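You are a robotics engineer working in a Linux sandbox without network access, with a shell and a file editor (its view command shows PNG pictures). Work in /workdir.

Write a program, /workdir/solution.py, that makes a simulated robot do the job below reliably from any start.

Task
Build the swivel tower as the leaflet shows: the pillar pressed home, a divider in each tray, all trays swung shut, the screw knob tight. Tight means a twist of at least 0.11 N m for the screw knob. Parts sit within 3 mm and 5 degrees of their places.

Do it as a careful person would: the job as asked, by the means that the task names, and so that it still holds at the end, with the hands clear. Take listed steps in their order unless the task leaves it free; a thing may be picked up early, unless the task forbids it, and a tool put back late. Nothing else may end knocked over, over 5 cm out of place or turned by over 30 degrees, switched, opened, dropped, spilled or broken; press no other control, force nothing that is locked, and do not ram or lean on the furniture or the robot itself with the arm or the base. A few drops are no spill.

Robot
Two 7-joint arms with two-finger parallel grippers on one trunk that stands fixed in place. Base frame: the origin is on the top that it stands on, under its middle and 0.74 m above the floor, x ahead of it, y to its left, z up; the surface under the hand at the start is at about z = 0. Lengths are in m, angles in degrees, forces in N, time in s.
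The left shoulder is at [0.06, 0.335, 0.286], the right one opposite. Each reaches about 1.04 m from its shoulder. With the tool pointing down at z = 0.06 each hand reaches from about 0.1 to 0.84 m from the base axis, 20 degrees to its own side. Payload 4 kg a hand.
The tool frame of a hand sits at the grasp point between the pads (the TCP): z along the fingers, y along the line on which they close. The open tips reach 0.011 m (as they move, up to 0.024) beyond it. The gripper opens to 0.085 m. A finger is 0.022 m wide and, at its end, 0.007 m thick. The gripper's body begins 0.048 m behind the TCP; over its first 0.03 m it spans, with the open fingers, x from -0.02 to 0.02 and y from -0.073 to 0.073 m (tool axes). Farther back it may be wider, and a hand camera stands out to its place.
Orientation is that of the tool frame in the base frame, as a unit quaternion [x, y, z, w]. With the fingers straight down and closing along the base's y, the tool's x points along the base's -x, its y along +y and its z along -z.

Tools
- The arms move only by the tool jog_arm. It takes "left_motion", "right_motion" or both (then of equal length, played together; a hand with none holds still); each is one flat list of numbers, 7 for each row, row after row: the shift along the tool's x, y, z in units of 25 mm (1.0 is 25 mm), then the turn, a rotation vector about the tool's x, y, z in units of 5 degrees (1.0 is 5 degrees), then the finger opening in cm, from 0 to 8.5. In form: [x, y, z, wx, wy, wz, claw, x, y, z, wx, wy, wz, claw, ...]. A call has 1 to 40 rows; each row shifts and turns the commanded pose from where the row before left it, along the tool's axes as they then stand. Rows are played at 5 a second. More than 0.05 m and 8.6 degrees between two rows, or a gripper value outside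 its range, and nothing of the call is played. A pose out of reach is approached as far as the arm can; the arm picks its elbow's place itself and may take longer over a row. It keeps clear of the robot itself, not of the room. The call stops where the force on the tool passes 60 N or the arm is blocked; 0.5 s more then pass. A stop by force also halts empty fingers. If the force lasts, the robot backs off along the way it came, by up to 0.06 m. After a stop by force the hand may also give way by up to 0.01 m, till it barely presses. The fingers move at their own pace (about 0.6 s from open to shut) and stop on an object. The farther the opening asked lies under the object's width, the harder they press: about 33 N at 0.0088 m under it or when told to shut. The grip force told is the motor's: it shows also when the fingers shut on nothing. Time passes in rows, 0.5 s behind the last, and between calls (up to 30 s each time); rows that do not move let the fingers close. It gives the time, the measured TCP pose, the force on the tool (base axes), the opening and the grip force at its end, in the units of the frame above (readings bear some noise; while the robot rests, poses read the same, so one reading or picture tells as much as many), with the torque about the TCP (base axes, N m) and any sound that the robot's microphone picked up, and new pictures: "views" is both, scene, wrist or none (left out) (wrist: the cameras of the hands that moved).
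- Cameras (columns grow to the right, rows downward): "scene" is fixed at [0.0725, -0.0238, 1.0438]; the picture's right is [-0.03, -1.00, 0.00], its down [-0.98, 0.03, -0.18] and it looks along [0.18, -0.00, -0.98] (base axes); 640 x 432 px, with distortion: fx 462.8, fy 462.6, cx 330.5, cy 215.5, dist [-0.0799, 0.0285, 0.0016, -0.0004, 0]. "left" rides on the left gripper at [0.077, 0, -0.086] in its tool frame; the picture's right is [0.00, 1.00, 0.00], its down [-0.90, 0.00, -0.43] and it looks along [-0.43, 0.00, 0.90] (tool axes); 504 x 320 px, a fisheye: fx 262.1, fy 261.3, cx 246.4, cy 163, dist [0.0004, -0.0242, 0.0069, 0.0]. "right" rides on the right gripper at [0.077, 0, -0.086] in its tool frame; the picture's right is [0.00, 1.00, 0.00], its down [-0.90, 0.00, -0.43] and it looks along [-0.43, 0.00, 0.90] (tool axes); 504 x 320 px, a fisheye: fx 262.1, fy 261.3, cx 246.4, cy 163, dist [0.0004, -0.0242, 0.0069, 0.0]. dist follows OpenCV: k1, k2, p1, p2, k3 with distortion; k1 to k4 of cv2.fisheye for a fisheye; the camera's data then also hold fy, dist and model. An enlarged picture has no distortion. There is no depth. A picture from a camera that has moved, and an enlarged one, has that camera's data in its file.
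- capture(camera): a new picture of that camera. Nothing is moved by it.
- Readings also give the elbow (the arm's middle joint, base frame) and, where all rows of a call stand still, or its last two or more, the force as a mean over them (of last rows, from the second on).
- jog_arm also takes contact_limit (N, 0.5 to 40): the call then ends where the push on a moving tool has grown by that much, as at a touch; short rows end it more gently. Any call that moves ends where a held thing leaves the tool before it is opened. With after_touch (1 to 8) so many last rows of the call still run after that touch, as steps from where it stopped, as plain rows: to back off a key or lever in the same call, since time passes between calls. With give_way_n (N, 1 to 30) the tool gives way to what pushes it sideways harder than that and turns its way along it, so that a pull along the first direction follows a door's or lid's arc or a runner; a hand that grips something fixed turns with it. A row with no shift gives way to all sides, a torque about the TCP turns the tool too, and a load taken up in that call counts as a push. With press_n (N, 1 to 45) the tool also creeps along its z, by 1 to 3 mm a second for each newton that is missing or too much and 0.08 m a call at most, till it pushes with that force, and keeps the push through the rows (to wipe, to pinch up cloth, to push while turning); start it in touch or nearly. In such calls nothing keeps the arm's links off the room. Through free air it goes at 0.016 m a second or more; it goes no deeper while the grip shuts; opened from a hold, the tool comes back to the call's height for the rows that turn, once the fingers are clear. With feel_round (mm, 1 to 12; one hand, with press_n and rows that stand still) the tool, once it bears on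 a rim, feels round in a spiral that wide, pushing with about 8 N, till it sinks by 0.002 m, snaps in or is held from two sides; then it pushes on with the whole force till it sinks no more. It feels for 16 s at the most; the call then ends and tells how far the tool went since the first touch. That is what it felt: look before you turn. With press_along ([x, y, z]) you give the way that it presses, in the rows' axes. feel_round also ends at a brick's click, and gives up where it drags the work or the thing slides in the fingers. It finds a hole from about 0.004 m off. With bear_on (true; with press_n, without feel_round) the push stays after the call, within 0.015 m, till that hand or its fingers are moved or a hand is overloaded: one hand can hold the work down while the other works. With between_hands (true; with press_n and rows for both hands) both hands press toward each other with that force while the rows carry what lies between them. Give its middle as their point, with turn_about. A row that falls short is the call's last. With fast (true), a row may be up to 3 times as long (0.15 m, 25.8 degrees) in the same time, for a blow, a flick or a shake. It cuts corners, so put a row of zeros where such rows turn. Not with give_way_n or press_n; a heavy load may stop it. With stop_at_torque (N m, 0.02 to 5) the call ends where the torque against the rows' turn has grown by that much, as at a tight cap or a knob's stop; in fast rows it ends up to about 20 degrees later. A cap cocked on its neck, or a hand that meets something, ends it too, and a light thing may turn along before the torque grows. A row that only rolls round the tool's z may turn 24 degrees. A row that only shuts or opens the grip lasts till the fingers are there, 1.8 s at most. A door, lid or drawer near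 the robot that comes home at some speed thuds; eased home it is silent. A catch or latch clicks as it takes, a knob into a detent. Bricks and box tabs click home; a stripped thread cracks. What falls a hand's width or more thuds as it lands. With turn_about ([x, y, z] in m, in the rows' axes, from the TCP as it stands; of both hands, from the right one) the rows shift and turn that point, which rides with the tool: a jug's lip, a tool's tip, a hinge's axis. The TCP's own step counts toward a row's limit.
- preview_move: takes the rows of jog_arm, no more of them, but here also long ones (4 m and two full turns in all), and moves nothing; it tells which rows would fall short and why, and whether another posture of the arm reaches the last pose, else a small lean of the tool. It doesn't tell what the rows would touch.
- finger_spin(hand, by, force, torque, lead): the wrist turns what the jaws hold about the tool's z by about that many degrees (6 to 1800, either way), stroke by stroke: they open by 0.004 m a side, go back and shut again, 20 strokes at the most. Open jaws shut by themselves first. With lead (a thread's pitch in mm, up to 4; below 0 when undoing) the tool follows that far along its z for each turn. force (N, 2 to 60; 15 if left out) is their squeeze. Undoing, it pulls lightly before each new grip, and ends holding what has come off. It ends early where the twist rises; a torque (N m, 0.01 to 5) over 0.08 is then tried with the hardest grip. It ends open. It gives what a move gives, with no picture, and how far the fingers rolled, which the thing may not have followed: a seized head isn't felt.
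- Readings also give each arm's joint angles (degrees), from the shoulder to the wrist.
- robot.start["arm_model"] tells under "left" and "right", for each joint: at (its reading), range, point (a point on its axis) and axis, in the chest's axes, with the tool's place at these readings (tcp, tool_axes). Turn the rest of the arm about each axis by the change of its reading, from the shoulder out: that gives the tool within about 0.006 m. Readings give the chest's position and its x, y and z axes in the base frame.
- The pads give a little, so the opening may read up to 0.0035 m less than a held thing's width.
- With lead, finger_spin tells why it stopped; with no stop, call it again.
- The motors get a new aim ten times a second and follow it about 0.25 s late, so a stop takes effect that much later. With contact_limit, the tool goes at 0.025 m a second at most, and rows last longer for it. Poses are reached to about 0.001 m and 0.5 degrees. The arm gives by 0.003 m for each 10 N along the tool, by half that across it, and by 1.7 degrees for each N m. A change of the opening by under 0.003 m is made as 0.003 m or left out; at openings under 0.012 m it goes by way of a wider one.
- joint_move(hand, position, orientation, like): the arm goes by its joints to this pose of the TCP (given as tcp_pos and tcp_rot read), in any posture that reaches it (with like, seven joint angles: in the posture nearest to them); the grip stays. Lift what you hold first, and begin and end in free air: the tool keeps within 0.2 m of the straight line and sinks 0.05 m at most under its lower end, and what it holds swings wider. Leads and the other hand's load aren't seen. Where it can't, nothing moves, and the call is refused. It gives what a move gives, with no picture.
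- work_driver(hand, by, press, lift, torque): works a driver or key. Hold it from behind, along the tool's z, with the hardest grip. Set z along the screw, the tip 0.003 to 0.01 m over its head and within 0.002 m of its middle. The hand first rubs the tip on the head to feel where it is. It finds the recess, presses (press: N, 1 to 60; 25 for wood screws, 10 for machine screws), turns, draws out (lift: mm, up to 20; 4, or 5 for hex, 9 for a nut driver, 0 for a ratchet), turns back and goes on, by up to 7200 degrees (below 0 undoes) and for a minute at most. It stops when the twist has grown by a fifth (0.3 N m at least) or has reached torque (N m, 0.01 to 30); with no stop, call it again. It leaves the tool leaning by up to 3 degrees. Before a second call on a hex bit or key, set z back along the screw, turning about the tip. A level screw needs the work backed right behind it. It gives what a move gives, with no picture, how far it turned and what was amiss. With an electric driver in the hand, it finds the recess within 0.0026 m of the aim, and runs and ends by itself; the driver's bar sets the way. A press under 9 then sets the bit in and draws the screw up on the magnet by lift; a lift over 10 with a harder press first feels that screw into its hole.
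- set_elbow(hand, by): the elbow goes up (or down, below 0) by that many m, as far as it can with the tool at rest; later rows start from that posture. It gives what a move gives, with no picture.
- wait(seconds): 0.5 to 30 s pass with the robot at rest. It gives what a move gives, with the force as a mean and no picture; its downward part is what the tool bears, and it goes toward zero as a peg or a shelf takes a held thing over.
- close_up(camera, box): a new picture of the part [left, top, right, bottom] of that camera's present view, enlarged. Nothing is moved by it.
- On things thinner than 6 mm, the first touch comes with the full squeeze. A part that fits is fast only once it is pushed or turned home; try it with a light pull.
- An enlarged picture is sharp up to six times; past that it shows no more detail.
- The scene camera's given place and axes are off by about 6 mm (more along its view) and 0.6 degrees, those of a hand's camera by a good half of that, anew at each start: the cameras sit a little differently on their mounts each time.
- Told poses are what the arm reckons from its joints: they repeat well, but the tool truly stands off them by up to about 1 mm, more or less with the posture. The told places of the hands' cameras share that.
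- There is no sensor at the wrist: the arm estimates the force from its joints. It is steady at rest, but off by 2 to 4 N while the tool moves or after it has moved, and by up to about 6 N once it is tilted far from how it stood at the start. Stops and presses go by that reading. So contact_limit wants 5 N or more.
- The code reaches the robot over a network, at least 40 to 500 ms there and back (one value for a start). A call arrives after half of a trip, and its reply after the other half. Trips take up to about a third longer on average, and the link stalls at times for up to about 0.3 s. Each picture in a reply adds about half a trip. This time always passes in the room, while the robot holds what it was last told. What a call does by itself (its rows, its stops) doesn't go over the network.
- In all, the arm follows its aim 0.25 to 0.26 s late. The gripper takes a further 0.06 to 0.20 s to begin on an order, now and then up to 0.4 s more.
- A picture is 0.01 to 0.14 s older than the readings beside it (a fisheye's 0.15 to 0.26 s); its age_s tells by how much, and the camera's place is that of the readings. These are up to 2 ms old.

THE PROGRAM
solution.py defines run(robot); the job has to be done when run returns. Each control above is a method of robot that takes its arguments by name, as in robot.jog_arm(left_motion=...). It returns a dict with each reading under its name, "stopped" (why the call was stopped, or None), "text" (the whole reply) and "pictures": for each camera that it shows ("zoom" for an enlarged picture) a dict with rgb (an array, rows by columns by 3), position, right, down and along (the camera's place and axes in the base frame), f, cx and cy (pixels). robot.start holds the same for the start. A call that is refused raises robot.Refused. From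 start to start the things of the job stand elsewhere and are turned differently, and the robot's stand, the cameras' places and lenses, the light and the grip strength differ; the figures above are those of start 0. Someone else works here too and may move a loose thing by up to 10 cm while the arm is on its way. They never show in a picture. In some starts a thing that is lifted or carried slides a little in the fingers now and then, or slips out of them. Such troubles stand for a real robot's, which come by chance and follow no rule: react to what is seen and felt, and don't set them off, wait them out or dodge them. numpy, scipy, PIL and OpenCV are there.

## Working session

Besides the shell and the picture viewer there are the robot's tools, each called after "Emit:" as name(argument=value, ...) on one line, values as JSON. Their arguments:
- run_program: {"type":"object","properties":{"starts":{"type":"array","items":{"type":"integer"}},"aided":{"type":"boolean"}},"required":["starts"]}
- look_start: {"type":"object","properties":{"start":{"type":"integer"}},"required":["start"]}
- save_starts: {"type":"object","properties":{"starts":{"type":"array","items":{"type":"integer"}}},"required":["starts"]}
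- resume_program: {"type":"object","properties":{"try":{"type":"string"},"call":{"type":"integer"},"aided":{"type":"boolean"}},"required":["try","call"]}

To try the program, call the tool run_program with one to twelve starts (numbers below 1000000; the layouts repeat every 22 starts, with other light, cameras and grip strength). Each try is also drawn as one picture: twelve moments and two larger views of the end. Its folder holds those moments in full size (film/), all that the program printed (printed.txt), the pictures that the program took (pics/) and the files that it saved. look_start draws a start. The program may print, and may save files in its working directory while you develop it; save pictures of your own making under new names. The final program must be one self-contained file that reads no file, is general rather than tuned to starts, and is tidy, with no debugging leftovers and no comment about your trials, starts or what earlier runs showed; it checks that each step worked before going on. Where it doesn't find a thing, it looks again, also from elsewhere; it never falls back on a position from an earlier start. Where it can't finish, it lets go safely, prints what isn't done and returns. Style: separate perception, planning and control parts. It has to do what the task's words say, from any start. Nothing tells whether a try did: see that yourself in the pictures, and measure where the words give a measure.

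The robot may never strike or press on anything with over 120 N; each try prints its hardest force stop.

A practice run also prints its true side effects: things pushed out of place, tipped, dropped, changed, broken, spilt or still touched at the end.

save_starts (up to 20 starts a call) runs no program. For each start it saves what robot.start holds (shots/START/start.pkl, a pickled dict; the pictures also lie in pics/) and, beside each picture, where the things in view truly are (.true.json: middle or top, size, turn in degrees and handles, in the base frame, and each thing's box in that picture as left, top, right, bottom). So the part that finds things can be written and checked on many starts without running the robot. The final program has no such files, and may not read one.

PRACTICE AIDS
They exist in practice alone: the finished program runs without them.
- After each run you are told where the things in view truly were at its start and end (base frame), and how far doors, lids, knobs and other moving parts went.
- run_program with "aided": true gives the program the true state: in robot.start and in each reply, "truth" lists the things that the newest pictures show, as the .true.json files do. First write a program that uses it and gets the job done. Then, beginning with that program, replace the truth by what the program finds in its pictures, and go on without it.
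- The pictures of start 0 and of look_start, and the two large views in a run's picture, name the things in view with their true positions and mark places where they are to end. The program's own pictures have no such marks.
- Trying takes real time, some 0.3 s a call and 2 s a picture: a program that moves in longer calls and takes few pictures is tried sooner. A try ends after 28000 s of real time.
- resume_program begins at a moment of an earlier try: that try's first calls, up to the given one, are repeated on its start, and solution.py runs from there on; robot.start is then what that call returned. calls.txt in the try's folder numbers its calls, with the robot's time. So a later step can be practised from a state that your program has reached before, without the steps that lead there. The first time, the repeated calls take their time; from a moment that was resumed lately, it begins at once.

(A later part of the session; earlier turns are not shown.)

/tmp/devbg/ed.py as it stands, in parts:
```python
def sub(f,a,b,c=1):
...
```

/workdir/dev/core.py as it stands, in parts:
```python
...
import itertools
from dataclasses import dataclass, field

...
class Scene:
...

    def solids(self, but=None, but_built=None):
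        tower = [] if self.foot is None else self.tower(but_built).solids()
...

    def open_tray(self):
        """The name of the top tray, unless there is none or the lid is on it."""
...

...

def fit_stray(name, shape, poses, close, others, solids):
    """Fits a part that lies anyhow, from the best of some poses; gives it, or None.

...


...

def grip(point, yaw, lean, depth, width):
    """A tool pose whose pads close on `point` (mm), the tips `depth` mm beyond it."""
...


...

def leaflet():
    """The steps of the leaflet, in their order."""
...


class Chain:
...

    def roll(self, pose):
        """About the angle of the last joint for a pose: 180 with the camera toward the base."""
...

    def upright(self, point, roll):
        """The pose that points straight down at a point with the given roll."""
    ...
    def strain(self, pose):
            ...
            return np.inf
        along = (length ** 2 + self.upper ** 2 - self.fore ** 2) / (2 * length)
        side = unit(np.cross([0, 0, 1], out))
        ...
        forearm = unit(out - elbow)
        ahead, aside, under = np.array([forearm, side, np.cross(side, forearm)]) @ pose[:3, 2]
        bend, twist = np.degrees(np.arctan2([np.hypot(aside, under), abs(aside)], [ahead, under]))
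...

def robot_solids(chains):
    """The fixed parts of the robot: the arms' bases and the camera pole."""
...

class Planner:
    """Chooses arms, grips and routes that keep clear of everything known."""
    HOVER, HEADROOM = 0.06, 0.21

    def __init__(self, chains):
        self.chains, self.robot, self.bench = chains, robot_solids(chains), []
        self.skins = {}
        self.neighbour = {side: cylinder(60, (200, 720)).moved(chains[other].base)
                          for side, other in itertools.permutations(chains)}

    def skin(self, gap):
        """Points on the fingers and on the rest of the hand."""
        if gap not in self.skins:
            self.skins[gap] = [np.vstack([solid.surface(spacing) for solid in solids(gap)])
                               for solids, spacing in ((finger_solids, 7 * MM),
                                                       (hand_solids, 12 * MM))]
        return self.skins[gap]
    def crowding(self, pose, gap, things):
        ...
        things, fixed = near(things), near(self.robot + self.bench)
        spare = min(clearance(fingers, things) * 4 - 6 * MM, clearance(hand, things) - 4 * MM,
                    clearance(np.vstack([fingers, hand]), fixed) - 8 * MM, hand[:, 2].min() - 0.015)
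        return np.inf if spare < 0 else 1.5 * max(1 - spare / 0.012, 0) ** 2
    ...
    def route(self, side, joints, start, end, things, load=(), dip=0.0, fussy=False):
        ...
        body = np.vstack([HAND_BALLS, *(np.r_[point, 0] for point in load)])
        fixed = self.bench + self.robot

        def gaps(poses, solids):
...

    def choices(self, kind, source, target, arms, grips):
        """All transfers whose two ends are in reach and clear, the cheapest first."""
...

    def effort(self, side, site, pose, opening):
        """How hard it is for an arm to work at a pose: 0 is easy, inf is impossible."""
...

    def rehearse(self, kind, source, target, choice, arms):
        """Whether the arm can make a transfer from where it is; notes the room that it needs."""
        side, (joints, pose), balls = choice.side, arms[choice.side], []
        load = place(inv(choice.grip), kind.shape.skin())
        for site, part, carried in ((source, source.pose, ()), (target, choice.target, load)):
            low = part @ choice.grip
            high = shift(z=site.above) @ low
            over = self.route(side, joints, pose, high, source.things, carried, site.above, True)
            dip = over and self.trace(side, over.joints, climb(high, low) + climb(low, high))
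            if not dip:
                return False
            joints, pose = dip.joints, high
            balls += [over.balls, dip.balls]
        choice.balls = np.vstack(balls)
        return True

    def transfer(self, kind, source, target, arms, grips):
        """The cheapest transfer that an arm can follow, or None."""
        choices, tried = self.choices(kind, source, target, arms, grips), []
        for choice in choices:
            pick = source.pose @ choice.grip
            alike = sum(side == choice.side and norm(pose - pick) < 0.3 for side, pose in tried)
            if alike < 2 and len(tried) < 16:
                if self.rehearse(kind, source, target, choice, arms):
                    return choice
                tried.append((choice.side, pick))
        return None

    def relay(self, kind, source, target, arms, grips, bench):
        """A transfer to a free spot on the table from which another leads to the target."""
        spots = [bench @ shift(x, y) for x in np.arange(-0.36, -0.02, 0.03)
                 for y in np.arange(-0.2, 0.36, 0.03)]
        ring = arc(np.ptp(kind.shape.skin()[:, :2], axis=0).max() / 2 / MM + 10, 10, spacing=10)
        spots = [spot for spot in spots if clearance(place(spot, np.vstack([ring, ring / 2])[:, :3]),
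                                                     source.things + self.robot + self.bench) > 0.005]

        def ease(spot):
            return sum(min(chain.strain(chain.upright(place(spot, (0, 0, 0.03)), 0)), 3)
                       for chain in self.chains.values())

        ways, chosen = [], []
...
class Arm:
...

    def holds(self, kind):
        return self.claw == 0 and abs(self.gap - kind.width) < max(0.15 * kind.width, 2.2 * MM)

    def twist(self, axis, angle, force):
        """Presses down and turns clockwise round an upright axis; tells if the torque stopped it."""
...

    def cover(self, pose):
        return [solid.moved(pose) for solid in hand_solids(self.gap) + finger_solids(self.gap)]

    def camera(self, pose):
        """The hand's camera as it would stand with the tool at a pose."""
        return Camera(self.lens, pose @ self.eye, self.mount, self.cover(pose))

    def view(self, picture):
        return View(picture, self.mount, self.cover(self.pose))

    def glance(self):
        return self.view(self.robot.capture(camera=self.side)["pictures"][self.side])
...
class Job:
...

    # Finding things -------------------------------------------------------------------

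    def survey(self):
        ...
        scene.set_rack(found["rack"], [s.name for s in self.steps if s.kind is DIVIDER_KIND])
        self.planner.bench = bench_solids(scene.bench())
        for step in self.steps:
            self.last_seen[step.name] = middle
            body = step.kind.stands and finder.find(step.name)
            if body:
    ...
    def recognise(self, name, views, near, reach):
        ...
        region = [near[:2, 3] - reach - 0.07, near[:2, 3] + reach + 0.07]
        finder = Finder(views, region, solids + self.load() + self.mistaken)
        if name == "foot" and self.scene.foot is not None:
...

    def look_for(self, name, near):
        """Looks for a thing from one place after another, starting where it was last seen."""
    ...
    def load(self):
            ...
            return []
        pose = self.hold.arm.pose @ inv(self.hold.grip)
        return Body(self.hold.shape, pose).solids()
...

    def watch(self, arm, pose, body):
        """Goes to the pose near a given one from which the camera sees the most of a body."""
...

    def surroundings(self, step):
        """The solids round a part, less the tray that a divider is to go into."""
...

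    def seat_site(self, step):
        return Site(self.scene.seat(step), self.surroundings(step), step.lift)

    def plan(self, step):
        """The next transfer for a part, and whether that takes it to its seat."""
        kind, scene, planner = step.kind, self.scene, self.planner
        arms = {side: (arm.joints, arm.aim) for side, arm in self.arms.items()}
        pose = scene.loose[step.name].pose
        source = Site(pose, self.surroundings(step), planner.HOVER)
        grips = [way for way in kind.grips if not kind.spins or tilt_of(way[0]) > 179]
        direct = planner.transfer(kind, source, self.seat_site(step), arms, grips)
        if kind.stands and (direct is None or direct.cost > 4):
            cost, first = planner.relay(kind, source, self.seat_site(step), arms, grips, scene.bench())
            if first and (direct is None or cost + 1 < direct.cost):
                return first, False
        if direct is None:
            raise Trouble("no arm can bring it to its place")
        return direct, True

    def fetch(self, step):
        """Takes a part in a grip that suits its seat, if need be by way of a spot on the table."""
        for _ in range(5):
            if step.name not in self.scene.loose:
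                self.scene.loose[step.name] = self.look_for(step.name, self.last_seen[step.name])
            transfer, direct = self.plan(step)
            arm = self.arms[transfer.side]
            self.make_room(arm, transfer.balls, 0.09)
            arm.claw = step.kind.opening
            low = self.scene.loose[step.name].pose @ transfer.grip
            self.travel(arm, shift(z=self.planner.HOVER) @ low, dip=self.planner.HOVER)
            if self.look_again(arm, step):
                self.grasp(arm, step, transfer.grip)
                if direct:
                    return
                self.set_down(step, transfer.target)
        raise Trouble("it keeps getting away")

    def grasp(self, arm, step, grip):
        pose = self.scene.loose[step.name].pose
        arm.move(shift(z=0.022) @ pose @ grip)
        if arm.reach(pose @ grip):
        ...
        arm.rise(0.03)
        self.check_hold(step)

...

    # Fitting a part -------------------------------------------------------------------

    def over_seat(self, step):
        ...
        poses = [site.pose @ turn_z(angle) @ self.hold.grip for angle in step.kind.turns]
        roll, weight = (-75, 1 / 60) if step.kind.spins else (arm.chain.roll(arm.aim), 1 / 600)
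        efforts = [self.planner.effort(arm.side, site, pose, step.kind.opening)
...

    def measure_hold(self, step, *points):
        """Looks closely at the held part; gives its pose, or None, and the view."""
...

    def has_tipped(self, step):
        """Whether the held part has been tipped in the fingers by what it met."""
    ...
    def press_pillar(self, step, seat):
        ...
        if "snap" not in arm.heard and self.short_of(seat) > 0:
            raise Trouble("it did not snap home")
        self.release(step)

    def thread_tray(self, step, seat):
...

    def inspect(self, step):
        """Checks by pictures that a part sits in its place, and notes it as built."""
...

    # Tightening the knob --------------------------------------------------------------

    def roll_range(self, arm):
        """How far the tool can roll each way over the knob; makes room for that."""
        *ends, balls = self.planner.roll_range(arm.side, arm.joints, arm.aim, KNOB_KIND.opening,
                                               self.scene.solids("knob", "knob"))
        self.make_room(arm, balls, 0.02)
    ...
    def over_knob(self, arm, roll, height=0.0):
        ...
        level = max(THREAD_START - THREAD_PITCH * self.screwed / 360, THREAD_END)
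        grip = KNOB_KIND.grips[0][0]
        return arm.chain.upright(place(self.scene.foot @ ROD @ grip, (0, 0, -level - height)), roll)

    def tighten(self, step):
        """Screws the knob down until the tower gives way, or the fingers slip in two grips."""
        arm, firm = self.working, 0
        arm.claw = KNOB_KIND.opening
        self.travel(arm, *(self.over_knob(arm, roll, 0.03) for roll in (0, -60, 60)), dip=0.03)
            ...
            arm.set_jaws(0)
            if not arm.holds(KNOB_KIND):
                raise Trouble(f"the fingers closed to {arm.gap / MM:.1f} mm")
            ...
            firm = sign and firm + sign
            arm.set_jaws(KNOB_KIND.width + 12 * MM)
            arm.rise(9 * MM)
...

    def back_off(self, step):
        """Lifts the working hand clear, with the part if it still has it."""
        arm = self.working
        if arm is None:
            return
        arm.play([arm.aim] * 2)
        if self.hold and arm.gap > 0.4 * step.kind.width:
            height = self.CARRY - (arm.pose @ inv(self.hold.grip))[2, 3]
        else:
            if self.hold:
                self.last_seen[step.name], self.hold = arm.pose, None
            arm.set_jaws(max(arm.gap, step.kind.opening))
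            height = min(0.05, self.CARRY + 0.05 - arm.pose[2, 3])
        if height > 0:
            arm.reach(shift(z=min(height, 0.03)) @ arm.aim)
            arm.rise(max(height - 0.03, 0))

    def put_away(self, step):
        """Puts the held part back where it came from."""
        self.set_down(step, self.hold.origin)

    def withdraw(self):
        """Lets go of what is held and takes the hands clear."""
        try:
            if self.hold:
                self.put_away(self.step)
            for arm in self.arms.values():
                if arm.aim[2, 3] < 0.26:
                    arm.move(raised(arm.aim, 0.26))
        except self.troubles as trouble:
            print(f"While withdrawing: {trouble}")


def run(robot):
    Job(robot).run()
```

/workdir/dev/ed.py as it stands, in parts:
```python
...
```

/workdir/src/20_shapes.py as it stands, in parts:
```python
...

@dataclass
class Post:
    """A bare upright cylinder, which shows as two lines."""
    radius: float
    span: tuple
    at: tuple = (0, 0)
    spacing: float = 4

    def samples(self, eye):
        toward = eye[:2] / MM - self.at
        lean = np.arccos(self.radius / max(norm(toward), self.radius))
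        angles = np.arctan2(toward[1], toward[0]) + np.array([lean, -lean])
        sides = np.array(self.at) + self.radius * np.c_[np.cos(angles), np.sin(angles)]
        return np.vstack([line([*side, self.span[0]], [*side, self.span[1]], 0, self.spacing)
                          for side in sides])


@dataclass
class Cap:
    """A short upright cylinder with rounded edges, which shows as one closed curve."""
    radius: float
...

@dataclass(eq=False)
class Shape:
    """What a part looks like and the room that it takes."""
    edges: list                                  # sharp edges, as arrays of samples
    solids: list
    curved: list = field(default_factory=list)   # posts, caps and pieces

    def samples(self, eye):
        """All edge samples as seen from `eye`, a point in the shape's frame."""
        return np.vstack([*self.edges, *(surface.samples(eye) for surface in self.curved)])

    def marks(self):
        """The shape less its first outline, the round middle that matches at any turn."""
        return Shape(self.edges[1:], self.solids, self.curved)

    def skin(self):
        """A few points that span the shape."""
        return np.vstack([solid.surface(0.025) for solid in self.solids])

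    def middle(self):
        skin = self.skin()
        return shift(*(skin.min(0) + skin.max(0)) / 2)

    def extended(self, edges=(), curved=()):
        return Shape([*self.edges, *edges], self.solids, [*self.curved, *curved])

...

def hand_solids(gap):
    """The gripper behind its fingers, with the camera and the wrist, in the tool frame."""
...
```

View /workdir/start0/pics/000_scene.png

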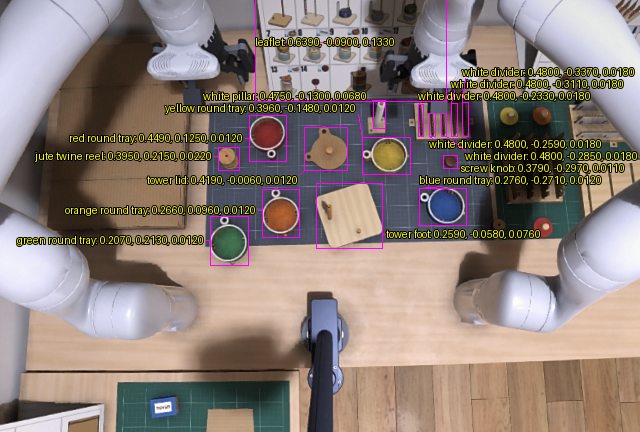

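```bash
cd /workdir/dev; cp -r ../src src_before_rewire; cat > /tmp/e1.py <<'E'
from ed import *
between('40','@dataclass(eq=False)\nclass Kind','@dataclass\nclass Step','''@dataclass(eq=False)
class Grip:
    """A way to hold a part."""
    pose: np.ndarray    # of the tool, in the part's frame
    width: float        # the opening that holds the part
    opening: float      # the opening that goes round it
    cost: float

    @property
    def lean(self):
        """How far the tool leans when the part is upright."""
        return 180 - tilt_of(self.pose)


@dataclass(eq=False)
class Kind:
    """A kind of part: its shape and the ways to hold it."""
    shape: Shape
    grips: list                 # those in which it can be fitted
    spare: list                 # those that only serve to set it upright after a fall
    turns: tuple = (0,)         # turns about its z that leave it the same
    leeway: float = 2.5 * MM    # how far from its seat it may be seen to sit


''')
between('40','def grip(point','def leaflet','''def pinch(at, lean, depth, width, room, cost=0.0):
    """A grip that closes along the y of a frame, with the tips `depth` beyond its origin.

    The tool comes down along the frame's z, leaning toward its x.  The depth, the part's width
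    and the room beside each open finger are in millimetres.
    """
    pose = at @ turn_y(lean) @ shift(z=finger_reach(width * MM) - depth * MM) @ DOWN
    return Grip(pose, width * MM, (width + 2 * room) * MM, cost)


def spot_at(x, y, z):
    return shift(x * MM, y * MM, z * MM)


def both_ways(grips):
    """Grips with the camera on either side."""
    return [replace(grip, pose=grip.pose @ turn_z(roll)) for grip in grips for roll in (0, 180)]


def round_grips(height, depth, width, room, leans):
    """Grips from all sides on something round that stands on the part's axis."""
    return both_ways(pinch(spot_at(0, 0, height) @ turn_z(yaw), lean, depth, width, room,
                           lean / 25 if lean < 50 else 2)
                     for lean in leans for yaw in range(0, 360 if lean % 180 else 180, 15))


def wall_grips():
    """Grips on a tray's wall; the best are upright and let the camera look down on the sleeve."""
    grips = both_ways(pinch(turn_z(angle - 90) @ spot_at(0, 39.4, 17), lean, 7, 4.5, 6.75)
                      for angle in (-62, -45, -30, 32, 50, 130, 148, 210, 225, 242)
                      for lean in (0, 12, -12, 24, -24, 35, -35))
    return [replace(grip, cost=grip.lean / 25 + 2 * max(-grip.pose[2, 0], 0)
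                    + ((inv(grip.pose) @ ROD)[0, 3] < -0.015)) for grip in grips]


def edge_grips():
    """Grips on a divider's top edge; those that lean keep the knuckles off the rod."""
    ways = ((0, 11.5, 0), (16, 11.5, 6), (13, 11.8, 12), (10, 12.7, 17), (6, 14, 24), (0, 15, 30))
    return both_ways(pinch(spot_at(side * offset, 0, height), side * lean, 0, 3, 5.5,
                           lean / 40 + offset / 40)
                     for offset, height, lean in ways for side in (1, -1))


def fallen_divider_grips():
    """Grips across a divider that lies flat, and on its faces from the ends and from below."""
    across = [pinch(spot_at(x, 0, 10) @ turn_x(side * 90), lean, 2 - abs(lean) / 7, 20, 6,
                    abs(lean) / 15 + (24 - abs(x)) / 20)
              for x in (24, -24, 12, -12, 0) for side in (1, -1) for lean in (0, 18, -18)]
    ends = [pinch(spot_at(side * 28, 0, 10), side * lean, 4, 3, 5.5, 0.5)
            for side in (1, -1) for lean in (55, 90, 125, 155)]
    below = [pinch(spot_at(x, 0, 8), 180, 0, 3, 5.5, 1) for x in (22, -22, 0)]
    return both_ways(across + ends + below)


def face_grips(radius, height, thickness, angles):
    """Grips on both faces of a disc, from its rim."""
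    return both_ways(pinch(turn_z(angle) @ spot_at(radius, 0, height) @ turn_y(90) @ turn_z(90),
                           0, 0, thickness, 6, 1) for angle in angles)


def ear_grips(at, depth, width, leans):
    """Grips across something round that stands out from a disc at a frame's x."""
    return both_ways(pinch(at, lean, depth, width, 6, 0.5) for lean in leans)


ANY_TURN = tuple(range(0, 360, 15))
PILLAR_KIND = Kind(
    PILLAR, round_grips(103, 12, 16, 12, (0, 15, 28)),
    round_grips(100, 1, 16, 8, (45, 58)) + round_grips(85, 3, 16, 8, (58, 72))
    + round_grips(64, 5, 16, 8, (90, 115)) + round_grips(30, 5, 16, 8, (90, 125, 180)),
    ANY_TURN, 8 * MM)
TRAY_KIND = Kind(
    TRAY, wall_grips(),
    face_grips(26, 12, 24, (-60, -30, 0, 30, 150, 180, 210, 240))
    + ear_grips(spot_at(0, 55, 11) @ turn_z(90), 2, 19, (55, 90, 120, 150, 180, 205)),
    leeway=5 * MM)
DIVIDER_KIND = Kind(DIVIDER, edge_grips(), fallen_divider_grips(), (0, 180), 4 * MM)
LID_KIND = Kind(
    LID, round_grips(18, 8, 17, 9.5, (0,)) + round_grips(19, 4, 17, 9.5, (18, 32)),
    round_grips(20, 0, 17, 8, (52,)) + face_grips(27, 3.5, 7, (-120, -90, -60, -30, 0, 30, 135))
    + ear_grips(spot_at(0, 55, 5) @ turn_z(90), 2, 25, (90, 120, 150, 180, 205))
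    + ear_grips(spot_at(-53, 0, 5) @ turn_z(180), 2, 22, (90, 120, 150, 180, 205)))
KNOB_KIND = Kind(
    KNOB, round_grips(15, 7, 28, 8, (0,)),
    round_grips(15, 5, 28, 8, (18, 33, 45)) + round_grips(14, 3, 28, 6, (70, 95, 120, 150, 180)),
    ANY_TURN, 9 * MM)
TURNING_GRIP = KNOB_KIND.grips[0]


''')
sub('00','from dataclasses import dataclass, field','from dataclasses import dataclass, field, replace')
between('40','    def roll(self, pose)','    def upright','''    def forearm(self, pose):
        """The direction of the forearm with the elbow up."""
        out = self.wrist(pose) - self.shoulder
        length = norm(out)
        along = np.clip((length ** 2 + self.fore ** 2 - self.upper ** 2) / (2 * length),
                        0, self.fore)
        under = unit(out * out[2] - [0, 0, length ** 2])
        return (out / length * along + under * np.sqrt(self.fore ** 2 - along ** 2)) / self.fore

    def roll(self, pose):
        """About the angle of the last joint for a pose: 180 with the camera toward the base."""
        x, y, _ = self.forearm(pose) @ pose[:3, :3]
        return np.degrees(np.arctan2(-y, x))

''')
between('40','        along = (length ** 2 + self.upper ** 2','        ahead, aside, under','''        forearm, side = self.forearm(pose), unit(np.cross([0, 0, 1], out))
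''')
between('40','@dataclass\nclass Transfer','def robot_solids','''@dataclass
class Transfer:
    """A way to carry a part: which arm holds it how, and the pose that it is put to."""
    side: str
    grip: Grip
    target: np.ndarray
    cost: float
    balls: np.ndarray = None


def opposite(side):
    return "left" if side == "right" else "right"


def way_out(pose):
    """The steepest direction in which a part slides out between the pads."""
    return unit(np.array([0, 0, 1]) - pose[2, 1] * pose[:3, 1])


''')
between('40','class Planner','    def skin','''class Planner:
    """Chooses arms, grips and routes that keep clear of everything known."""
    HOVER, HEADROOM, STANDOFF = 0.06, 0.21, 0.08
    TABLE = box((-2000, 2000), (-2000, 2000), (-100, 0))

    def __init__(self, chains):
        self.chains, self.robot, self.bench = chains, robot_solids(chains), []
        self.place, self.skins = shift(), {}
        self.shunned = []    # tool poses at which taking the present part has failed
        self.neighbour = {side: cylinder(60, (200, 720)).moved(chains[opposite(side)].base)
                          for side in chains}

    def set_bench(self, pose):
        self.place, self.bench = pose, bench_solids(pose)

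''')
sub('40','''        spare = min(clearance(fingers, things) * 4 - 6 * MM, clearance(hand, things) - 4 * MM,
                    clearance(np.vstack([fingers, hand]), fixed) - 8 * MM, hand[:, 2].min() - 0.015)''',
'''        spare = min(clearance(fingers, [*things, self.TABLE]) * 4 - 6 * MM,
                    clearance(hand, things) - 4 * MM, hand[:, 2].min() - 0.015,
                    clearance(np.vstack([fingers, hand]), fixed) - 8 * MM)''')
sub('40','fixed = self.bench + self.robot\n','fixed = [*self.bench, *self.robot, self.TABLE]\n')
between('40','    def choices(self','    def effort','''    def picks(self, source, arms, grips):
        """All ways to take a part that are in reach and clear, the cheapest first."""
        picks = []
        for (side, (_, now)), grip in itertools.product(arms.items(), grips):
            chain, pose = self.chains[side], source.pose @ grip.pose
            if pose[2, 2] < -0.4:
                failed = sum(norm((pose - other)[:3, 3]) < 0.012
                             and abs(pose[:3, 1] @ other[:3, 1]) > 0.9 for other in self.shunned)
                cost = (grip.cost + 2 * failed + self.effort(side, source, pose, grip.opening)
                        + abs(chain.roll(pose) - chain.roll(now)) / 600)
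                picks += [Transfer(side, grip, None, cost)] * bool(cost < np.inf)
        return sorted(picks, key=lambda pick: pick.cost)

    def choices(self, kind, source, target, picks):
        """The transfers that begin with some picks and end clear, the cheapest first."""
        choices = []
        for pick, angle in itertools.product(picks, kind.turns):
            chain, grip, part = self.chains[pick.side], pick.grip, target.pose @ turn_z(angle)
            cost = pick.cost + self.effort(pick.side, target, part @ grip.pose, grip.opening)
            if cost < np.inf:
                cost += abs(chain.roll(part @ grip.pose) - chain.roll(source.pose @ grip.pose)) / 600
                choices.append(Transfer(pick.side, grip, part, cost))
        return sorted(choices, key=lambda choice: choice.cost)

''')
between('40','    def rehearse',None,'''    def rehearse(self, kind, source, target, choice, arms):
        """Whether the arm can make a transfer from where it is; notes the room that it needs."""
        side, (joints, pose), balls = choice.side, arms[choice.side], []
        ends = [(source, source.pose, ())]
        if target:
            ends.append((target, choice.target, place(inv(choice.grip.pose), kind.shape.skin())))
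        for site, part, load in ends:
            low = part @ choice.grip.pose
            high = shift(z=site.above) @ low
            over = self.route(side, joints, pose, high, source.things, load, site.above, True)
            dip = over and self.trace(side, over.joints, climb(high, low) + climb(low, high))
            if not dip:
                return False
            joints, pose = dip.joints, high
            balls += [over.balls, dip.balls]
        choice.balls = np.vstack(balls)
        return True

    def transfer(self, kind, source, target, arms, picks):
        """The cheapest transfer that an arm can follow, or None; with no target, a mere pick."""
        tried = []
        for choice in self.choices(kind, source, target, picks) if target else picks:
            pick = source.pose @ choice.grip.pose
            alike = sum(side == choice.side and norm(pose - pick) < 0.3 for side, pose in tried)
            if alike < 2 and len(tried) < 16:
                if self.rehearse(kind, source, target, choice, arms):
                    return choice
                tried.append((choice.side, pick))
        return None

    def free_spots(self, shape, things):
        """A few places on the table with room for a part, as near to both arms as can be."""
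        radius = norm(shape.skin()[:, :2], axis=1).max() / MM
        disc = np.vstack([arc((radius + 8) * share, 2, spacing=8) for share in (1, 0.7, 0.35)])

        def ease(spot):
            return sum(min(chain.strain(chain.upright(place(spot, (0, 0, 0.03)), 0)), 3)
                       for chain in self.chains.values())

        def room(spot):
            return clearance(place(spot, disc[:, :3]), things + self.robot + self.bench)

        spots = [self.place @ shift(x, y) for x in np.arange(-0.39, -0.02, 0.03)
                 for y in np.arange(-0.23, 0.36, 0.03)]
        chosen = []
        for spot in sorted(spots, key=lambda spot: ease(spot) - 5 * min(room(spot), 0.04)):
            if len(chosen) < 6 and room(spot) > 0 and all(apart(spot, s) > 0.07 for s in chosen):
                chosen.append(spot)
        return chosen

    def stops(self, kind, things, target, arms):
        """Where a part may be stood on its way to a target, each with the cost of going on."""
        stops = []
        for spot in self.free_spots(kind.shape, things):
            for angle in range(0, 360 // len(kind.turns), 45):
                stop = Site(spot @ turn_z(angle), things, self.HOVER)
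                onward = self.choices(kind, stop, target, self.picks(stop, arms, kind.grips)[:40])
                stops.append((onward[0].cost if onward else 100, stop))
        return sorted(stops, key=lambda stop: stop[0])

    def relay(self, kind, source, stops, arms, picks):
        """The cheapest transfer to one of some stops, and its cost with that of going on."""
        ways = [(choice.cost + onward, stop) for onward, stop in stops
                for choice in self.choices(kind, source, stop, picks[:40])[:1]]
        for cost, stop in sorted(ways, key=lambda way: way[0])[:8]:
            choice = self.transfer(kind, source, stop, arms, picks[:40])
            if choice:
                return cost, choice
        return np.inf, None

    def landings(self, kind, side, grip, stops):
        """The poses at which an arm can stand a part that it holds, the best first."""
        costs = [(onward + self.effort(side, stop, pose @ grip.pose, grip.opening), pose)
                 for onward, stop in stops for pose in (stop.pose @ turn_z(a) for a in kind.turns)]
        return [pose for cost, pose in sorted(costs, key=lambda way: way[0]) if cost < 100]

    def can_share(self, first, second):
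        """Whether two hands keep clear of each other in their grips on one part."""
        if first.pose[:3, 2] @ second.pose[:3, 2] > 0.55:
            return False
        for still, moving in ((first, second), (second, first)):
            solids = [solid.moved(inv(moving.pose) @ still.pose)
                      for solid in finger_solids(still.width) + hand_solids(still.width)]
            for gap, back in ((moving.width, 0), (moving.opening, 0), (moving.opening, 0.02)):
                if clearance(np.vstack(self.skin(gap)) - [0, 0, back], solids) < 4 * MM:
                    return False
        return True

    def takeovers(self, kind, side, held, stops):
        """Grips for the other arm on a held part: first those in which it can stand the part,
        then those from which it can hand it back in such a grip, then any that lean less."""
        grips = sorted(kind.grips + kind.spare, key=lambda grip: grip.cost + grip.lean / 100)

        @functools.cache
        def stands(side, grip):
            return grip.lean < 60 and any(
                onward < 100 and self.chains[side].strain(stop.pose @ turn_z(angle) @ grip.pose) < 2
                for onward, stop in stops for angle in kind.turns[::2])

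        def returns(grip):
            return any(stands(side, other) and self.can_share(grip, other) for other in grips[:150])

        for suits in (lambda grip: stands(opposite(side), grip), returns,
                      lambda grip: grip.lean < held.lean - 30):
            yield from (grip for grip in grips if self.can_share(held, grip) and suits(grip))

    def meetings(self, side, held, taken, things):
        """The poses of a part at which the other arm can take it over, each with its cost."""
        across = unit(held.pose[:3, 2] - taken.pose[:3, 2]) * (-1 if side == "left" else 1)
        frame = shift(*held.pose[:3, 3])
        frame[:3, :3] = Rotation.align_vectors([across], [[0, 1, 0]])[0].as_matrix()
        hands, found = ((side, held), (opposite(side), taken)), []
        middle = np.clip(self.place[1, 3], -0.3, 0.3)
        for roll, pitch in itertools.product(range(-45, 46, 15), range(0, 360, 20)):
            attitude = turn_x(roll) @ turn_y(pitch) @ inv(frame)
            if max((attitude @ grip.pose)[2, 2] for _, grip in hands) > 0.05:
                continue
            for x, y, yaw in itertools.product((0.26, 0.36), (0, middle / 2, middle), (0, 30, -30)):
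                pose = shift(x, y, 0.23) @ turn_z(yaw) @ attitude
                cost = sum(self.chains[arm].strain(pose @ grip.pose) for arm, grip in hands)
                found.append((cost + 3 * abs(y - middle) + abs(roll) / 90 + abs(yaw) / 90, pose))
        site = Site(shift(), things, 0)
        found = [(cost + sum(self.effort(arm, site, pose @ grip.pose, grip.opening)
                             for arm, grip in hands), pose)
                 for cost, pose in sorted(found, key=lambda way: way[0])[:12]]
        return [way for way in found if way[0] < 12]

    def handover(self, kind, side, held, stops, arms, things):
        """How the other arm can take over a held part, or None."""
        taker, ways = opposite(side), []
        for grip in itertools.islice(self.takeovers(kind, side, held, stops), 40):
            ways += [Transfer(taker, grip, pose, cost + grip.cost)
                     for cost, pose in self.meetings(side, held, grip, things)[:3]]
            if len(ways) > 15:
                break
        load = place(inv(held.pose), kind.shape.skin())
        for way in sorted(ways, key=lambda way: way.cost):
            giving, taking = way.target @ held.pose, way.target @ way.grip.pose
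            out, ready = (pose @ shift(z=-self.STANDOFF) for pose in (giving, taking))
            first = self.route(side, *arms[side], giving, things, load)
            second = first and self.route(taker, *arms[taker], ready,
                                          things + hand_at(giving, held.width))
            if (second and self.trace(taker, second.joints, glide(ready, taking))
                    and self.trace(side, first.joints, glide(giving, out))):
                return way
        return None
''')
sub('20','def hand_solids(gap):','def hand_solids(gap):',1)
open('/workdir/src/20_shapes.py','a').write('''

def hand_at(pose, gap):
    """The solids of a whole hand."""
    return [solid.moved(pose) for solid in hand_solids(gap) + finger_solids(gap)]
''')
between('50','    def cover(self','    def glance','''    def camera(self, pose):
        """The hand's camera as it would stand with the tool at a pose."""
        return Camera(self.lens, pose @ self.eye, self.mount, hand_at(pose, self.gap))

    def view(self, picture):
        return View(picture, self.mount, hand_at(self.pose, self.gap))

''')
between('50','    def holds(self','    def twist','''    def holds(self, grip):
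        return self.claw == 0 and abs(self.gap - grip.width) < max(0.15 * grip.width, 2.2 * MM)

''')
E
PYTHONPATH=. python3 /tmp/e1.py; python3 --version; python3 -c "import scipy; print(scipy.__version__)"
```

```text
Python 3.13.15
1.16.1
```

```bash
cd /workdir/dev; cat > /tmp/e2.py <<'E'
from ed import *
sub('40','''(2 * length),
                        0, self.fore)''','''(2 * length),
                        -self.fore, self.fore)''')
sub('40','''            for angle in range(0, 360 // len(kind.turns), 45):
''','''            for angle in (0,) if kind.turns == ANY_TURN else np.arange(4) * 90 / len(kind.turns):
''')
sub('40','kind.grips)[:40])','kind.grips))')
sub('40','picks[:40])[:1]]','picks)[:1]]')
sub('40','arms, picks[:40])','arms, picks)')
sub('40','lean, depth, width, 6, 0.5) for','lean, depth, width, 6, 1.5) for')
sub('40','''    def can_share(self''','''    def layings(self, kind, side, grip, things):
        """The poses at which an arm that points straight down can lay down a part that it holds."""
        height = max(place(inv(grip.pose), kind.shape.skin())[:, 2].max(), finger_reach(grip.width))
        return [self.chains[side].upright(place(spot, (0, 0, height)), roll) @ inv(grip.pose)
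                for spot in self.free_spots(kind.shape, things) for roll in (0, 90, -90)]

    def can_share(self''')
# perception
between('30','    def solids(self, but=None, but_built','    def open_tray','''    def solids(self, but=None):
        return self.on_table(but) + ([] if self.foot is None else self.tower(but).solids())

    def guesses(self, name, shape, views, near, reach):
        """Where some views may show a part that lies anyhow within `reach` of a place."""
        layers = [body.pose[2, 3] + TRAY_HEIGHT for body in self.built.values()]
        known = [body.pose for body in self.loose.values() if body.shape is shape]
        heap = Heap(views, [near[:2, 3] - reach, near[:2, 3] + reach], self.solids())
        return heap.guesses(name, shape, max(layers, default=0.039), known)

''')
between('30','def fit_stray',None,'''def has_fallen(pose):
    return tilt_of(pose) > 2


def fit_stray(name, shape, poses, views, solids):
    """Fits a part that lies anyhow to close views, from the best of some poses; None if it fails."""
    looks = LOOKS[shape]
    guesses = [Body(looks.shape, pose, shape.middle()) for pose in poses]
    freedom = (4, 4, 4, 6, 6, 6) if len(views) > 1 else (2, 2, 2, 3, 3, 3)
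    for guess in guesses:
        refine([guess], views, freedom, solids, doubts=(2, 1.4, 1, 0.7, 0.5, 0.3))
    body = max(guesses, key=lambda guess: evidence(guess, views, solids))
    seen = agreement(body, views, solids, 0.12) > 0.45
    if shape is DIVIDER and len(views) > 1:
        flips = [body.frame @ turn_y(angle) @ inv(body.pivot) for angle in (0, 180)]
        if abs(body.pose[2, 2]) < 0.8:
            body.pose = max(flips, key=lambda pose: evidence(Body(CUT_CORNERS, pose), views, solids))
        else:
            body.pose = max(flips, key=lambda pose: pose[2, 2])
            seen = max(fit_divider(Body(DIVIDER, body.pose), view, solids, (4, 1.8, 0, 0, 0, 1.6))
                       for view in views) > 0.2
    if seen and shows_colour(name, body, looks, views, solids):
        return Body(shape, body.pose)
    return None


def tidied(body):
    """A found part, set level if it nearly is; a round one is turned so that its y lies level."""
    pose = body.pose
    if tilt_of(pose) < 5:
        pose = levelled(pose, pose[2, 3] * (pose[2, 3] > 3 * MM))
    elif LOOKS[body.shape].spin == 0:
        pose = pose @ turn([0, 0, np.arctan2(pose[2, 1], pose[2, 0])])
    return Body(body.shape, pose)
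''')
# job
between('60','@dataclass\nclass Hold','    # Finding things','''@dataclass
class Hold:
    """A part in a hand."""
    arm: Arm
    shape: Shape
    grip: Grip          # as it was planned
    tool: np.ndarray    # the tool's pose in the part's frame, as last measured
    failures: int = 0

    @property
    def body(self):
        return Body(self.shape, self.arm.pose @ inv(self.tool))


class Job:
    """Works through the leaflet, looking before and checking after each step."""
    ATTEMPTS = 10
    CARRY = STUD_TOP + 25 * MM    # above this height a part is clear of the tower
    SETTLE = 4.5 * MM             # fingers may meet what a part lies on this far above their goal
    THREAD_ANGLE = 360 * (THREAD_START - THREAD_END) / THREAD_PITCH
    DITHER = ((0, 0), (0, 0), (0, 0), (1, 0), (-1, 0), (0, 1), (0, -1))    # mm, fit after fit

    def __init__(self, robot):
        self.robot, self.steps = robot, leaflet()
        self.arms = {side: Arm(robot, side) for side in ("left", "right")}
        self.planner = Planner({side: arm.chain for side, arm in self.arms.items()})
        self.scene, self.hold, self.working = Scene(), None, None
        self.step, self.dither, self.troubles = self.steps[0], None, (Trouble, robot.Refused)
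        self.last_seen, self.pressed, self.screwed = {}, False, 0.0

    def run(self):
        try:
            self.survey()
            for step in self.steps:
                self.persist(step, self.add)
            self.persist(self.steps[-1], self.tighten)
            print("The tower is built.")
        except self.troubles as trouble:
            missing = [step.name for step in self.steps if step.name not in self.scene.built]
            print(f"Stopped, as {trouble}. Not done: {', '.join([*missing, 'tightening'])}.")
        self.withdraw()

    def persist(self, step, action):
        """Tries an action until it works, backing off after each failure."""
        self.step, self.dither, self.planner.shunned = step, itertools.cycle(self.DITHER), []
        for attempt in range(self.ATTEMPTS):
            try:
                if attempt:
                    self.back_off(step)
                return action(step)
            except self.troubles as trouble:
                print(f"{step.name}: {trouble}")
        raise Trouble(f"the {step.name} would not go into its place")

    def add(self, step):
        """Adds a part to the tower."""
        if self.hold and (self.hold.failures > 1 or self.hold.grip not in step.kind.grips):
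            self.put_away(step)
        if not self.hold:
            self.fetch(step)
        if self.hold:
            self.fit(step, self.align(step) @ spot_at(*next(self.dither), 0))
            if not self.look_at_seat(step):
                raise Trouble("it is not seen in its place")
        if step.name not in self.scene.built:
            raise Trouble("it does not sit right")

''')
sub('60','self.planner.bench = bench_solids(scene.bench())','self.planner.set_bench(scene.bench())')
sub('60','body = step.kind.stands and finder.find(step.name)','body = step.name not in scene.loose and finder.find(step.name)')
sub('60','solids + self.load() + self.mistaken)','solids + self.load())')
between('60','    def look_for(self','    def watch(self','''    def outlooks(self, near):
        """One place after another with the views from there, starting near a given place."""
        spots = [shift(x, y) for x in (0.22, 0.33, 0.44) for y in np.arange(-0.7, 0.8, 0.05)]
        visited = []
        for spot in sorted(spots, key=lambda spot: apart(spot, near)):
            if len(visited) < 6 and all(apart(spot, other) > 0.17 for other in visited):
                views = self.look_round(spot)
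                if views:
                    visited.append(spot)
                    yield spot, views

    def look_round(self, spot, points=None):
        """Views from above a place with the hand rolled three ways; of some points, close ones."""
        point = np.clip(spot[0, 3], 0.22, 0.44), spot[1, 3], 0.32
        arms = [self.hold.arm] if self.hold else self.arms.values()
        arm = min(arms, key=lambda arm: arm.chain.strain(arm.chain.upright(point, 0))
                  + 0.5 * (arm is not self.working))
        way, views = np.copysign(1, arm.chain.roll(arm.pose)), []
        for roll in (110, 0, -110):
            route = self.route(arm, arm.chain.upright(point, way * roll))
            if route:
                self.take(arm, route)
                views.append(arm.glance() if points is None else arm.close_up(points, 20))
        return views

    def look_for(self, name, near):
        """Looks for the foot, the stand or the rack."""
        for spot, views in self.outlooks(near):
            body = self.recognise(name, views, spot, 0.22)
            if body:
                return body
        raise Trouble(f"the {name} is nowhere to be seen")

    def search(self, step):
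        """Finds a part however it lies, starting where it was last seen."""
        name, shape, scene = step.name, step.kind.shape, self.scene
        if (self.working and apart(self.working.pose, scene.seat(step)) < 0.06
                and apart(self.last_seen[name], scene.seat(step)) < 0.015
                and self.look_at_seat(step)):
            return
        for spot, views in self.outlooks(self.last_seen[name]):
            visited = []
            for guess in scene.guesses(name, shape, views, spot, 0.19):
                if len(visited) < 4 and all(apart(guess.frame, other) > 0.035 for other in visited):
                    visited.append(guess.frame)
                    close = self.look_round(guess.frame, guess.skin())
                    more = scene.guesses(name, shape, close, guess.frame, 0.09) if close else []
                    poses = [body.pose for body in (guess, *more[:8])]
                    body = close and fit_stray(name, shape, poses, close, scene.solids())
                    if body:
                        return self.note(step, tidied(body))
        raise Trouble("it is nowhere to be seen")

    def note(self, step, body):
        """Notes a part as built if it sits in its place, and else as loose."""
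        scene = self.scene
        offs = (inv(scene.foot @ step.seat @ turn_z(angle)) @ body.pose for angle in step.kind.turns)
        off = min(offs, key=lambda off: abs(yaw_of(off)))
        if (self.pressed and norm(off[:3, 3]) < step.kind.leeway and tilt_of(off) < 3.5
                and abs(yaw_of(off)) < 8):
            angle = yaw_of(off) if step.kind is TRAY_KIND else 0
            scene.built[step.name] = Body(body.shape, swung(angle) @ step.seat)
            scene.loose.pop(step.name, None)
        else:
            scene.loose[step.name] = body

    def look_again(self, arm, step):
        """Finds a part anew from just above it; tells whether it is about where it was."""
        name, before = step.name, self.scene.loose.pop(step.name)
        self.last_seen[name] = before.pose
        body, solids = Body(before.shape, before.pose), self.scene.solids()
        view = arm.close_up(before.skin(), 25)
        if has_fallen(body.pose):
            there = body = fit_stray(name, body.shape, [body.pose], [view], solids)
        elif step.kind is DIVIDER_KIND:
            there = fit_divider(body, view, solids, (4, 9, 0, 0, 0, 2.4)) > 0.25
        elif step.kind.turns == ANY_TURN:
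            there = fit_on_table(body, [view], solids, 7, 0) > 0.5
        else:
            there = fit_turnable(body, [view], solids) > 0.6
        if not there:
            movable = step.kind in (TRAY_KIND, LID_KIND, KNOB_KIND) and not has_fallen(before.pose)
            body = movable and self.recognise(name, [arm.glance()], before.pose, 0.11)
        if body:
            self.scene.loose[name] = body
        return there and abs(yaw_of(inv(before.pose) @ body.pose)) < 8

    # Getting about --------------------------------------------------------------------

    def load(self):
        """The solids of the part that is held."""
        return self.hold.body.solids() if self.hold else []

    def postures(self):
        return {side: (arm.joints, arm.aim) for side, arm in self.arms.items()}

    def obstacles(self, arm):
        """The things on the table, and the other hand if that holds a part."""
        if self.hold and self.hold.arm is not arm:
            return self.scene.solids() + self.load() + hand_at(self.hold.arm.pose, self.hold.arm.gap)
        return self.scene.solids()

    def route(self, arm, pose, dip=0.0):
        hold = self.hold
        load = place(inv(hold.tool), hold.shape.skin()) if hold and hold.arm is arm else ()
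        return self.planner.route(arm.side, arm.joints, arm.aim, pose, self.obstacles(arm), load, dip)

    def take(self, arm, route):
        self.make_room(arm, route.balls, 0.02)
        self.working = arm
        arm.take(route)

    def travel(self, arm, *poses, dip=0.0):
        """Goes to the first of some poses to which there is a free way."""
        route = next(filter(None, (self.route(arm, pose, dip) for pose in poses)), None)
        if route is None:
            raise Trouble(f"the {arm.side} arm has no free way")
        self.take(arm, route)

    def make_room(self, arm, balls, margin):
        """Moves the other arm away if it is idle and near the room that this one needs."""
        other = self.arms[opposite(arm.side)]
        if ball_gap(balls, other.balls()) < margin:
            idle = not (self.hold and self.hold.arm is other)
            route = idle and self.planner.parking(other.side, other.joints, other.aim,
                                                  self.obstacles(other), balls, arm.balls())
            if route:
                other.take(route)
            elif ball_gap(balls, other.balls()) < 0:
                raise Trouble(f"the {other.side} arm cannot get out of the way")

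''')
between('60','    def surroundings(self','    # Fitting a part','''    def seat_site(self, step):
        return Site(self.scene.seat(step), self.scene.solids(step.name), step.lift)

    def plan(self, step):
        """How to take a part, and whether it can go straight to its seat in that grip."""
        kind, planner, arms, seat = step.kind, self.planner, self.postures(), self.seat_site(step)
        pose = self.scene.loose[step.name].pose
        source = Site(shift(z=self.SETTLE * has_fallen(pose)) @ pose, seat.things, planner.HOVER)
        fitting = [] if kind is KNOB_KIND and has_fallen(pose) else kind.grips
        direct = planner.transfer(kind, source, seat, arms, planner.picks(source, arms, fitting))
        if direct and direct.cost < 4:
            return direct, True
        picks = planner.picks(source, arms, kind.grips + kind.spare)
        cost, first = planner.relay(kind, source, planner.stops(kind, seat.things, seat, arms), arms,
                                    [pick for pick in picks if pick.grip.lean < 60])
        if direct and direct.cost < cost + 1:
            return direct, True
        first = first or planner.transfer(kind, source, None, arms, picks)
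        if first is None:
            del self.scene.loose[step.name]
            self.last_seen[step.name] = pose
            raise Trouble("no hand can get at it")
        return first, False

    def fetch(self, step):
        """Takes a part in a grip that suits its seat, unless it turns out to sit there."""
        for _ in range(6):
            if step.name not in self.scene.loose:
                self.search(step)
            if step.name in self.scene.built:
                return
            transfer, direct = self.plan(step)
            arm, grip = self.arms[transfer.side], transfer.grip
            self.make_room(arm, transfer.balls, 0.09)
            arm.claw = grip.opening
            low = self.scene.loose[step.name].pose @ grip.pose
            self.travel(arm, shift(z=self.planner.HOVER) @ low, dip=self.planner.HOVER)
            if self.look_again(arm, step):
                self.pick_up(arm, step, grip)
                if direct:
                    return
                self.put_away(step)
        raise Trouble("it keeps getting away")

    def close_on(self, arm, body, grip, way):
        """Closes a hand on a part, coming in against a direction; gives the hold."""
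        goal = body.pose @ grip.pose
        arm.move(shift(*0.022 * way) @ goal)
        if arm.reach(goal) and norm((arm.pose - goal)[:3, 3]) > self.SETTLE:
            self.planner.shunned.append(goal)
            raise Trouble("the fingers met something on their way")
        arm.set_jaws(0)
        if not arm.holds(grip):
            self.planner.shunned.append(goal)
            raise Trouble(f"the fingers closed to {arm.gap / MM:.1f} mm")
        return Hold(arm, body.shape, grip, inv(body.pose) @ arm.aim)

    def pick_up(self, arm, step, grip):
        body = self.scene.loose[step.name]
        self.hold = self.close_on(arm, body, grip, way_out(body.pose @ grip.pose))
        del self.scene.loose[step.name]
        on_tower = apart(body.pose, self.scene.foot) < 0.06
        arm.reach(shift(z=max(0.016, on_tower * (step.entry - body.pose[2, 3]))) @ arm.aim)
        arm.rise(0.03)
        self.check_hold()

    def check_hold(self):
        if not self.hold.arm.holds(self.hold.grip):
            raise Trouble("it is not held as it should be")

    def measure_hold(self, step, *points):
        """Looks closely at the held part; gives its pose, or None, and the view."""
        hold = self.hold
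        shape = hold.shape if hold.grip in step.kind.grips else LOOKS[hold.shape].shape
        pivot = hold.tool @ shift(z=finger_reach(hold.grip.width) - 5 * MM)
        body = Body(shape, hold.body.pose, pivot)
        view = hold.arm.close_up(np.vstack([body.skin(), *points]))
        return body.pose if fit_in_hand(body, view) else None, view

    def update_hold(self, step):
        """Notes how the held part sits in the fingers now, if that shows; gives that grip."""
        hold, pose = self.hold, self.measure_hold(step)[0]
        if pose is not None:
            hold.tool = inv(pose) @ hold.arm.pose
        return replace(hold.grip, pose=hold.tool)

    def put_away(self, step, passes=3):
        """Stands the held part on the table, if need be after passing it from hand to hand.

        Where that cannot be done, the part is laid down as it is.
        """
        kind, planner, things = step.kind, self.planner, self.scene.solids()
        stops = planner.stops(kind, things, self.seat_site(step), self.postures())
        while True:
            side, grip = self.hold.arm.side, self.update_hold(step)
            poses = planner.landings(kind, side, grip, stops)[:10]
            way = (not poses and passes > 0 and self.hold.failures < 3
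                   and planner.handover(kind, side, grip, stops, self.postures(), things))
            if not way:
                return self.set_down(step, poses + planner.layings(kind, side, grip, things))
            self.hand_over(step, way)
            passes -= 1

    def hand_over(self, step, way):
        """Passes the held part to the other hand."""
        hold, giver, taker = self.hold, self.hold.arm, self.arms[way.side]
        back = shift(z=-self.planner.STANDOFF)
        self.travel(giver, way.target @ hold.tool)
        taker.claw = way.grip.opening
        self.travel(taker, way.target @ way.grip.pose @ back)
        self.update_hold(step)
        try:
            self.hold = self.close_on(taker, hold.body, way.grip, -taker.aim[:3, 2])
        finally:
            idle, grip = (taker, way.grip) if self.hold is hold else (giver, hold.grip)
            idle.set_jaws(grip.opening)
            idle.move(idle.aim @ back, 0.02)
        self.check_hold()
        self.make_room(taker, taker.balls(), 0.12)

    def set_down(self, step, poses):
        """Puts the held part down at the first of some poses to which there is a free way."""
        hold, arm = self.hold, self.hold.arm
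        self.travel(arm, *(shift(z=0.03) @ pose @ hold.tool for pose in poses), dip=0.03)
        self.check_hold()
        pose = shift(z=-0.03) @ arm.aim @ inv(hold.tool)
        arm.reach(shift(z=-MM) @ pose @ hold.tool, 4 * MM)
        self.release(step)
        self.scene.loose[step.name] = tidied(Body(hold.shape, pose))

    def release(self, step):
        hold = self.hold
        self.last_seen[step.name], self.hold = hold.body.pose, None
        hold.arm.set_jaws(hold.grip.width + 9 * MM)
        hold.arm.rise(0.03, 0.01)

''')
f='/workdir/src/60_job.py'; s=open(f).read(); i=s.index('    # Fitting a part'); a,b=s[:i],s[i:]
j=b.index('    def measure_hold'); k=b.index('    def has_tipped'); b=b[:j]+b[k:]
b=b.replace('hold.grip','hold.tool').replace('step.kind.spins','step.kind is KNOB_KIND').replace('step.kind.opening','self.hold.grip.opening',1).replace('self.check_hold(step)','self.check_hold()')
b=b.replace('KNOB_KIND.opening','TURNING_GRIP.opening').replace('KNOB_KIND.width','TURNING_GRIP.width').replace('holds(KNOB_KIND)','holds(TURNING_GRIP)').replace('solids("knob", "knob")','solids("knob")')
open(f,'w').write(a+b)
sub('60','''            raise Trouble("it did not snap home")
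''','''            raise Trouble("it did not snap home")
        self.pressed = True
''')
between('60','    def inspect(self','    # Tightening','''    def look_at_seat(self, step):
        """Looks for a part at its seat from the hand above it; tells whether it shows there."""
        arm, scene = self.working, self.scene
        left = yaw_of(inv(scene.seat(step)) @ self.last_seen[step.name])
        spin = turn_z(min(step.kind.turns, key=lambda angle: abs(wrap(angle - left))))
        high = raised(shift(z=0.02) @ arm.aim, self.CARRY + 0.02)
        for roll in (0, 60, -60):
            body = Body(step.kind.shape, scene.seat(step) @ spin)
            if step.name in scene.built or (roll and not self.route(arm, high @ turn_z(roll))):
                continue
            self.watch(arm, high @ turn_z(roll), body)
            view = arm.close_up(np.vstack([body.skin(), scene.tower().skin()]))
            scene.track(view, body.solids(), (0, -8) if step.kind is KNOB_KIND else (0,))
            scene.refit([view], body.solids(), step.seat[:3, 3])
            body.pose, solids = scene.seat(step) @ spin, scene.tower().solids()
            if step.kind is DIVIDER_KIND:
                there = fit_divider(body, view, solids, (2, 3, 4, 0, 0, 4.8)) > 0.25
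            else:
                there = fit_in_tower(body, [view], solids) > 0.45
            if there:
                self.note(step, body)
        return step.name in scene.built or step.name in scene.loose

''')
sub('60','''        grip = KNOB_KIND.grips[0][0]
        return arm.chain.upright(place(self.scene.foot @ ROD @ grip, (0, 0, -level - height)), roll)''',
'''        seat = self.scene.foot @ ROD @ shift(z=level + height)
        return arm.chain.upright((seat @ TURNING_GRIP.pose)[:3, 3], roll)''')
sub('60','''        arm, firm = self.working, 0
''','''        if step.name not in self.scene.built:
            self.screwed = 0.0
            self.add(step)
        arm, firm = self.working, 0
''')
sub('60','''            if not arm.holds(TURNING_GRIP):
''','''            if not arm.holds(TURNING_GRIP):
                del self.scene.built[step.name]
''')
between('60','    def back_off(self','def run(robot)','''    def back_off(self, step):
        """Lifts the working hand clear, with the part if it still has it."""
        hold = self.hold
        arm = hold.arm if hold else self.working
        if arm is None:
            return
        arm.play([arm.aim] * 2)
        if hold and arm.gap > 0.4 * hold.grip.width:
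            hold.failures += 1
            height = self.CARRY - hold.body.pose[2, 3]
        else:
            if hold:
                self.last_seen[step.name], self.hold = hold.body.pose, None
            arm.set_jaws(max(arm.claw, arm.gap + 12 * MM if arm.claw == 0 else 0))
            height = min(0.05, self.CARRY + 0.05 - arm.pose[2, 3])
        if height > 0:
            arm.reach(shift(z=min(height, 0.03)) @ arm.aim)
            arm.rise(max(height - 0.03, 0))

    def withdraw(self):
        """Puts down what is held and takes the hands clear."""
        try:
            if self.hold or any(arm.claw == 0 for arm in self.arms.values()):
                self.back_off(self.step)
            if self.hold:
                self.put_away(self.step, passes=0)
            for arm in self.arms.values():
                if arm.aim[2, 3] < 0.26:
                    arm.move(raised(arm.aim, 0.26))
        except self.troubles as trouble:
            print(f"While withdrawing: {trouble}")


''')
E
PYTHONPATH=. python3 /tmp/e2.py; cd ..; ./build.sh; python3 -m pyflakes dev/core.py 2>&1 | head; grep -n "hold.grip\|kind\.width\|kind\.opening\|stands\b\|surroundings\|\.cover(" src/60_job.py
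```

```text
python3.13: No module named pyflakes
63:        if self.hold and (self.hold.failures > 1 or self.hold.grip not in step.kind.grips):
340:        if not self.hold.arm.holds(self.hold.grip):
346:        shape = hold.shape if hold.grip in step.kind.grips else LOOKS[hold.shape].shape
347:        pivot = hold.tool @ shift(z=finger_reach(hold.grip.width) - 5 * MM)
357:        return replace(hold.grip, pose=hold.tool)
387:            idle, grip = (taker, way.grip) if self.hold is hold else (giver, hold.grip)
406:        hold.arm.set_jaws(hold.grip.width + 9 * MM)
416:        efforts = [self.planner.effort(arm.side, site, pose, self.hold.grip.opening)
473:        """How far the tool stands above a pose."""
646:        if hold and arm.gap > 0.4 * hold.grip.width:
```

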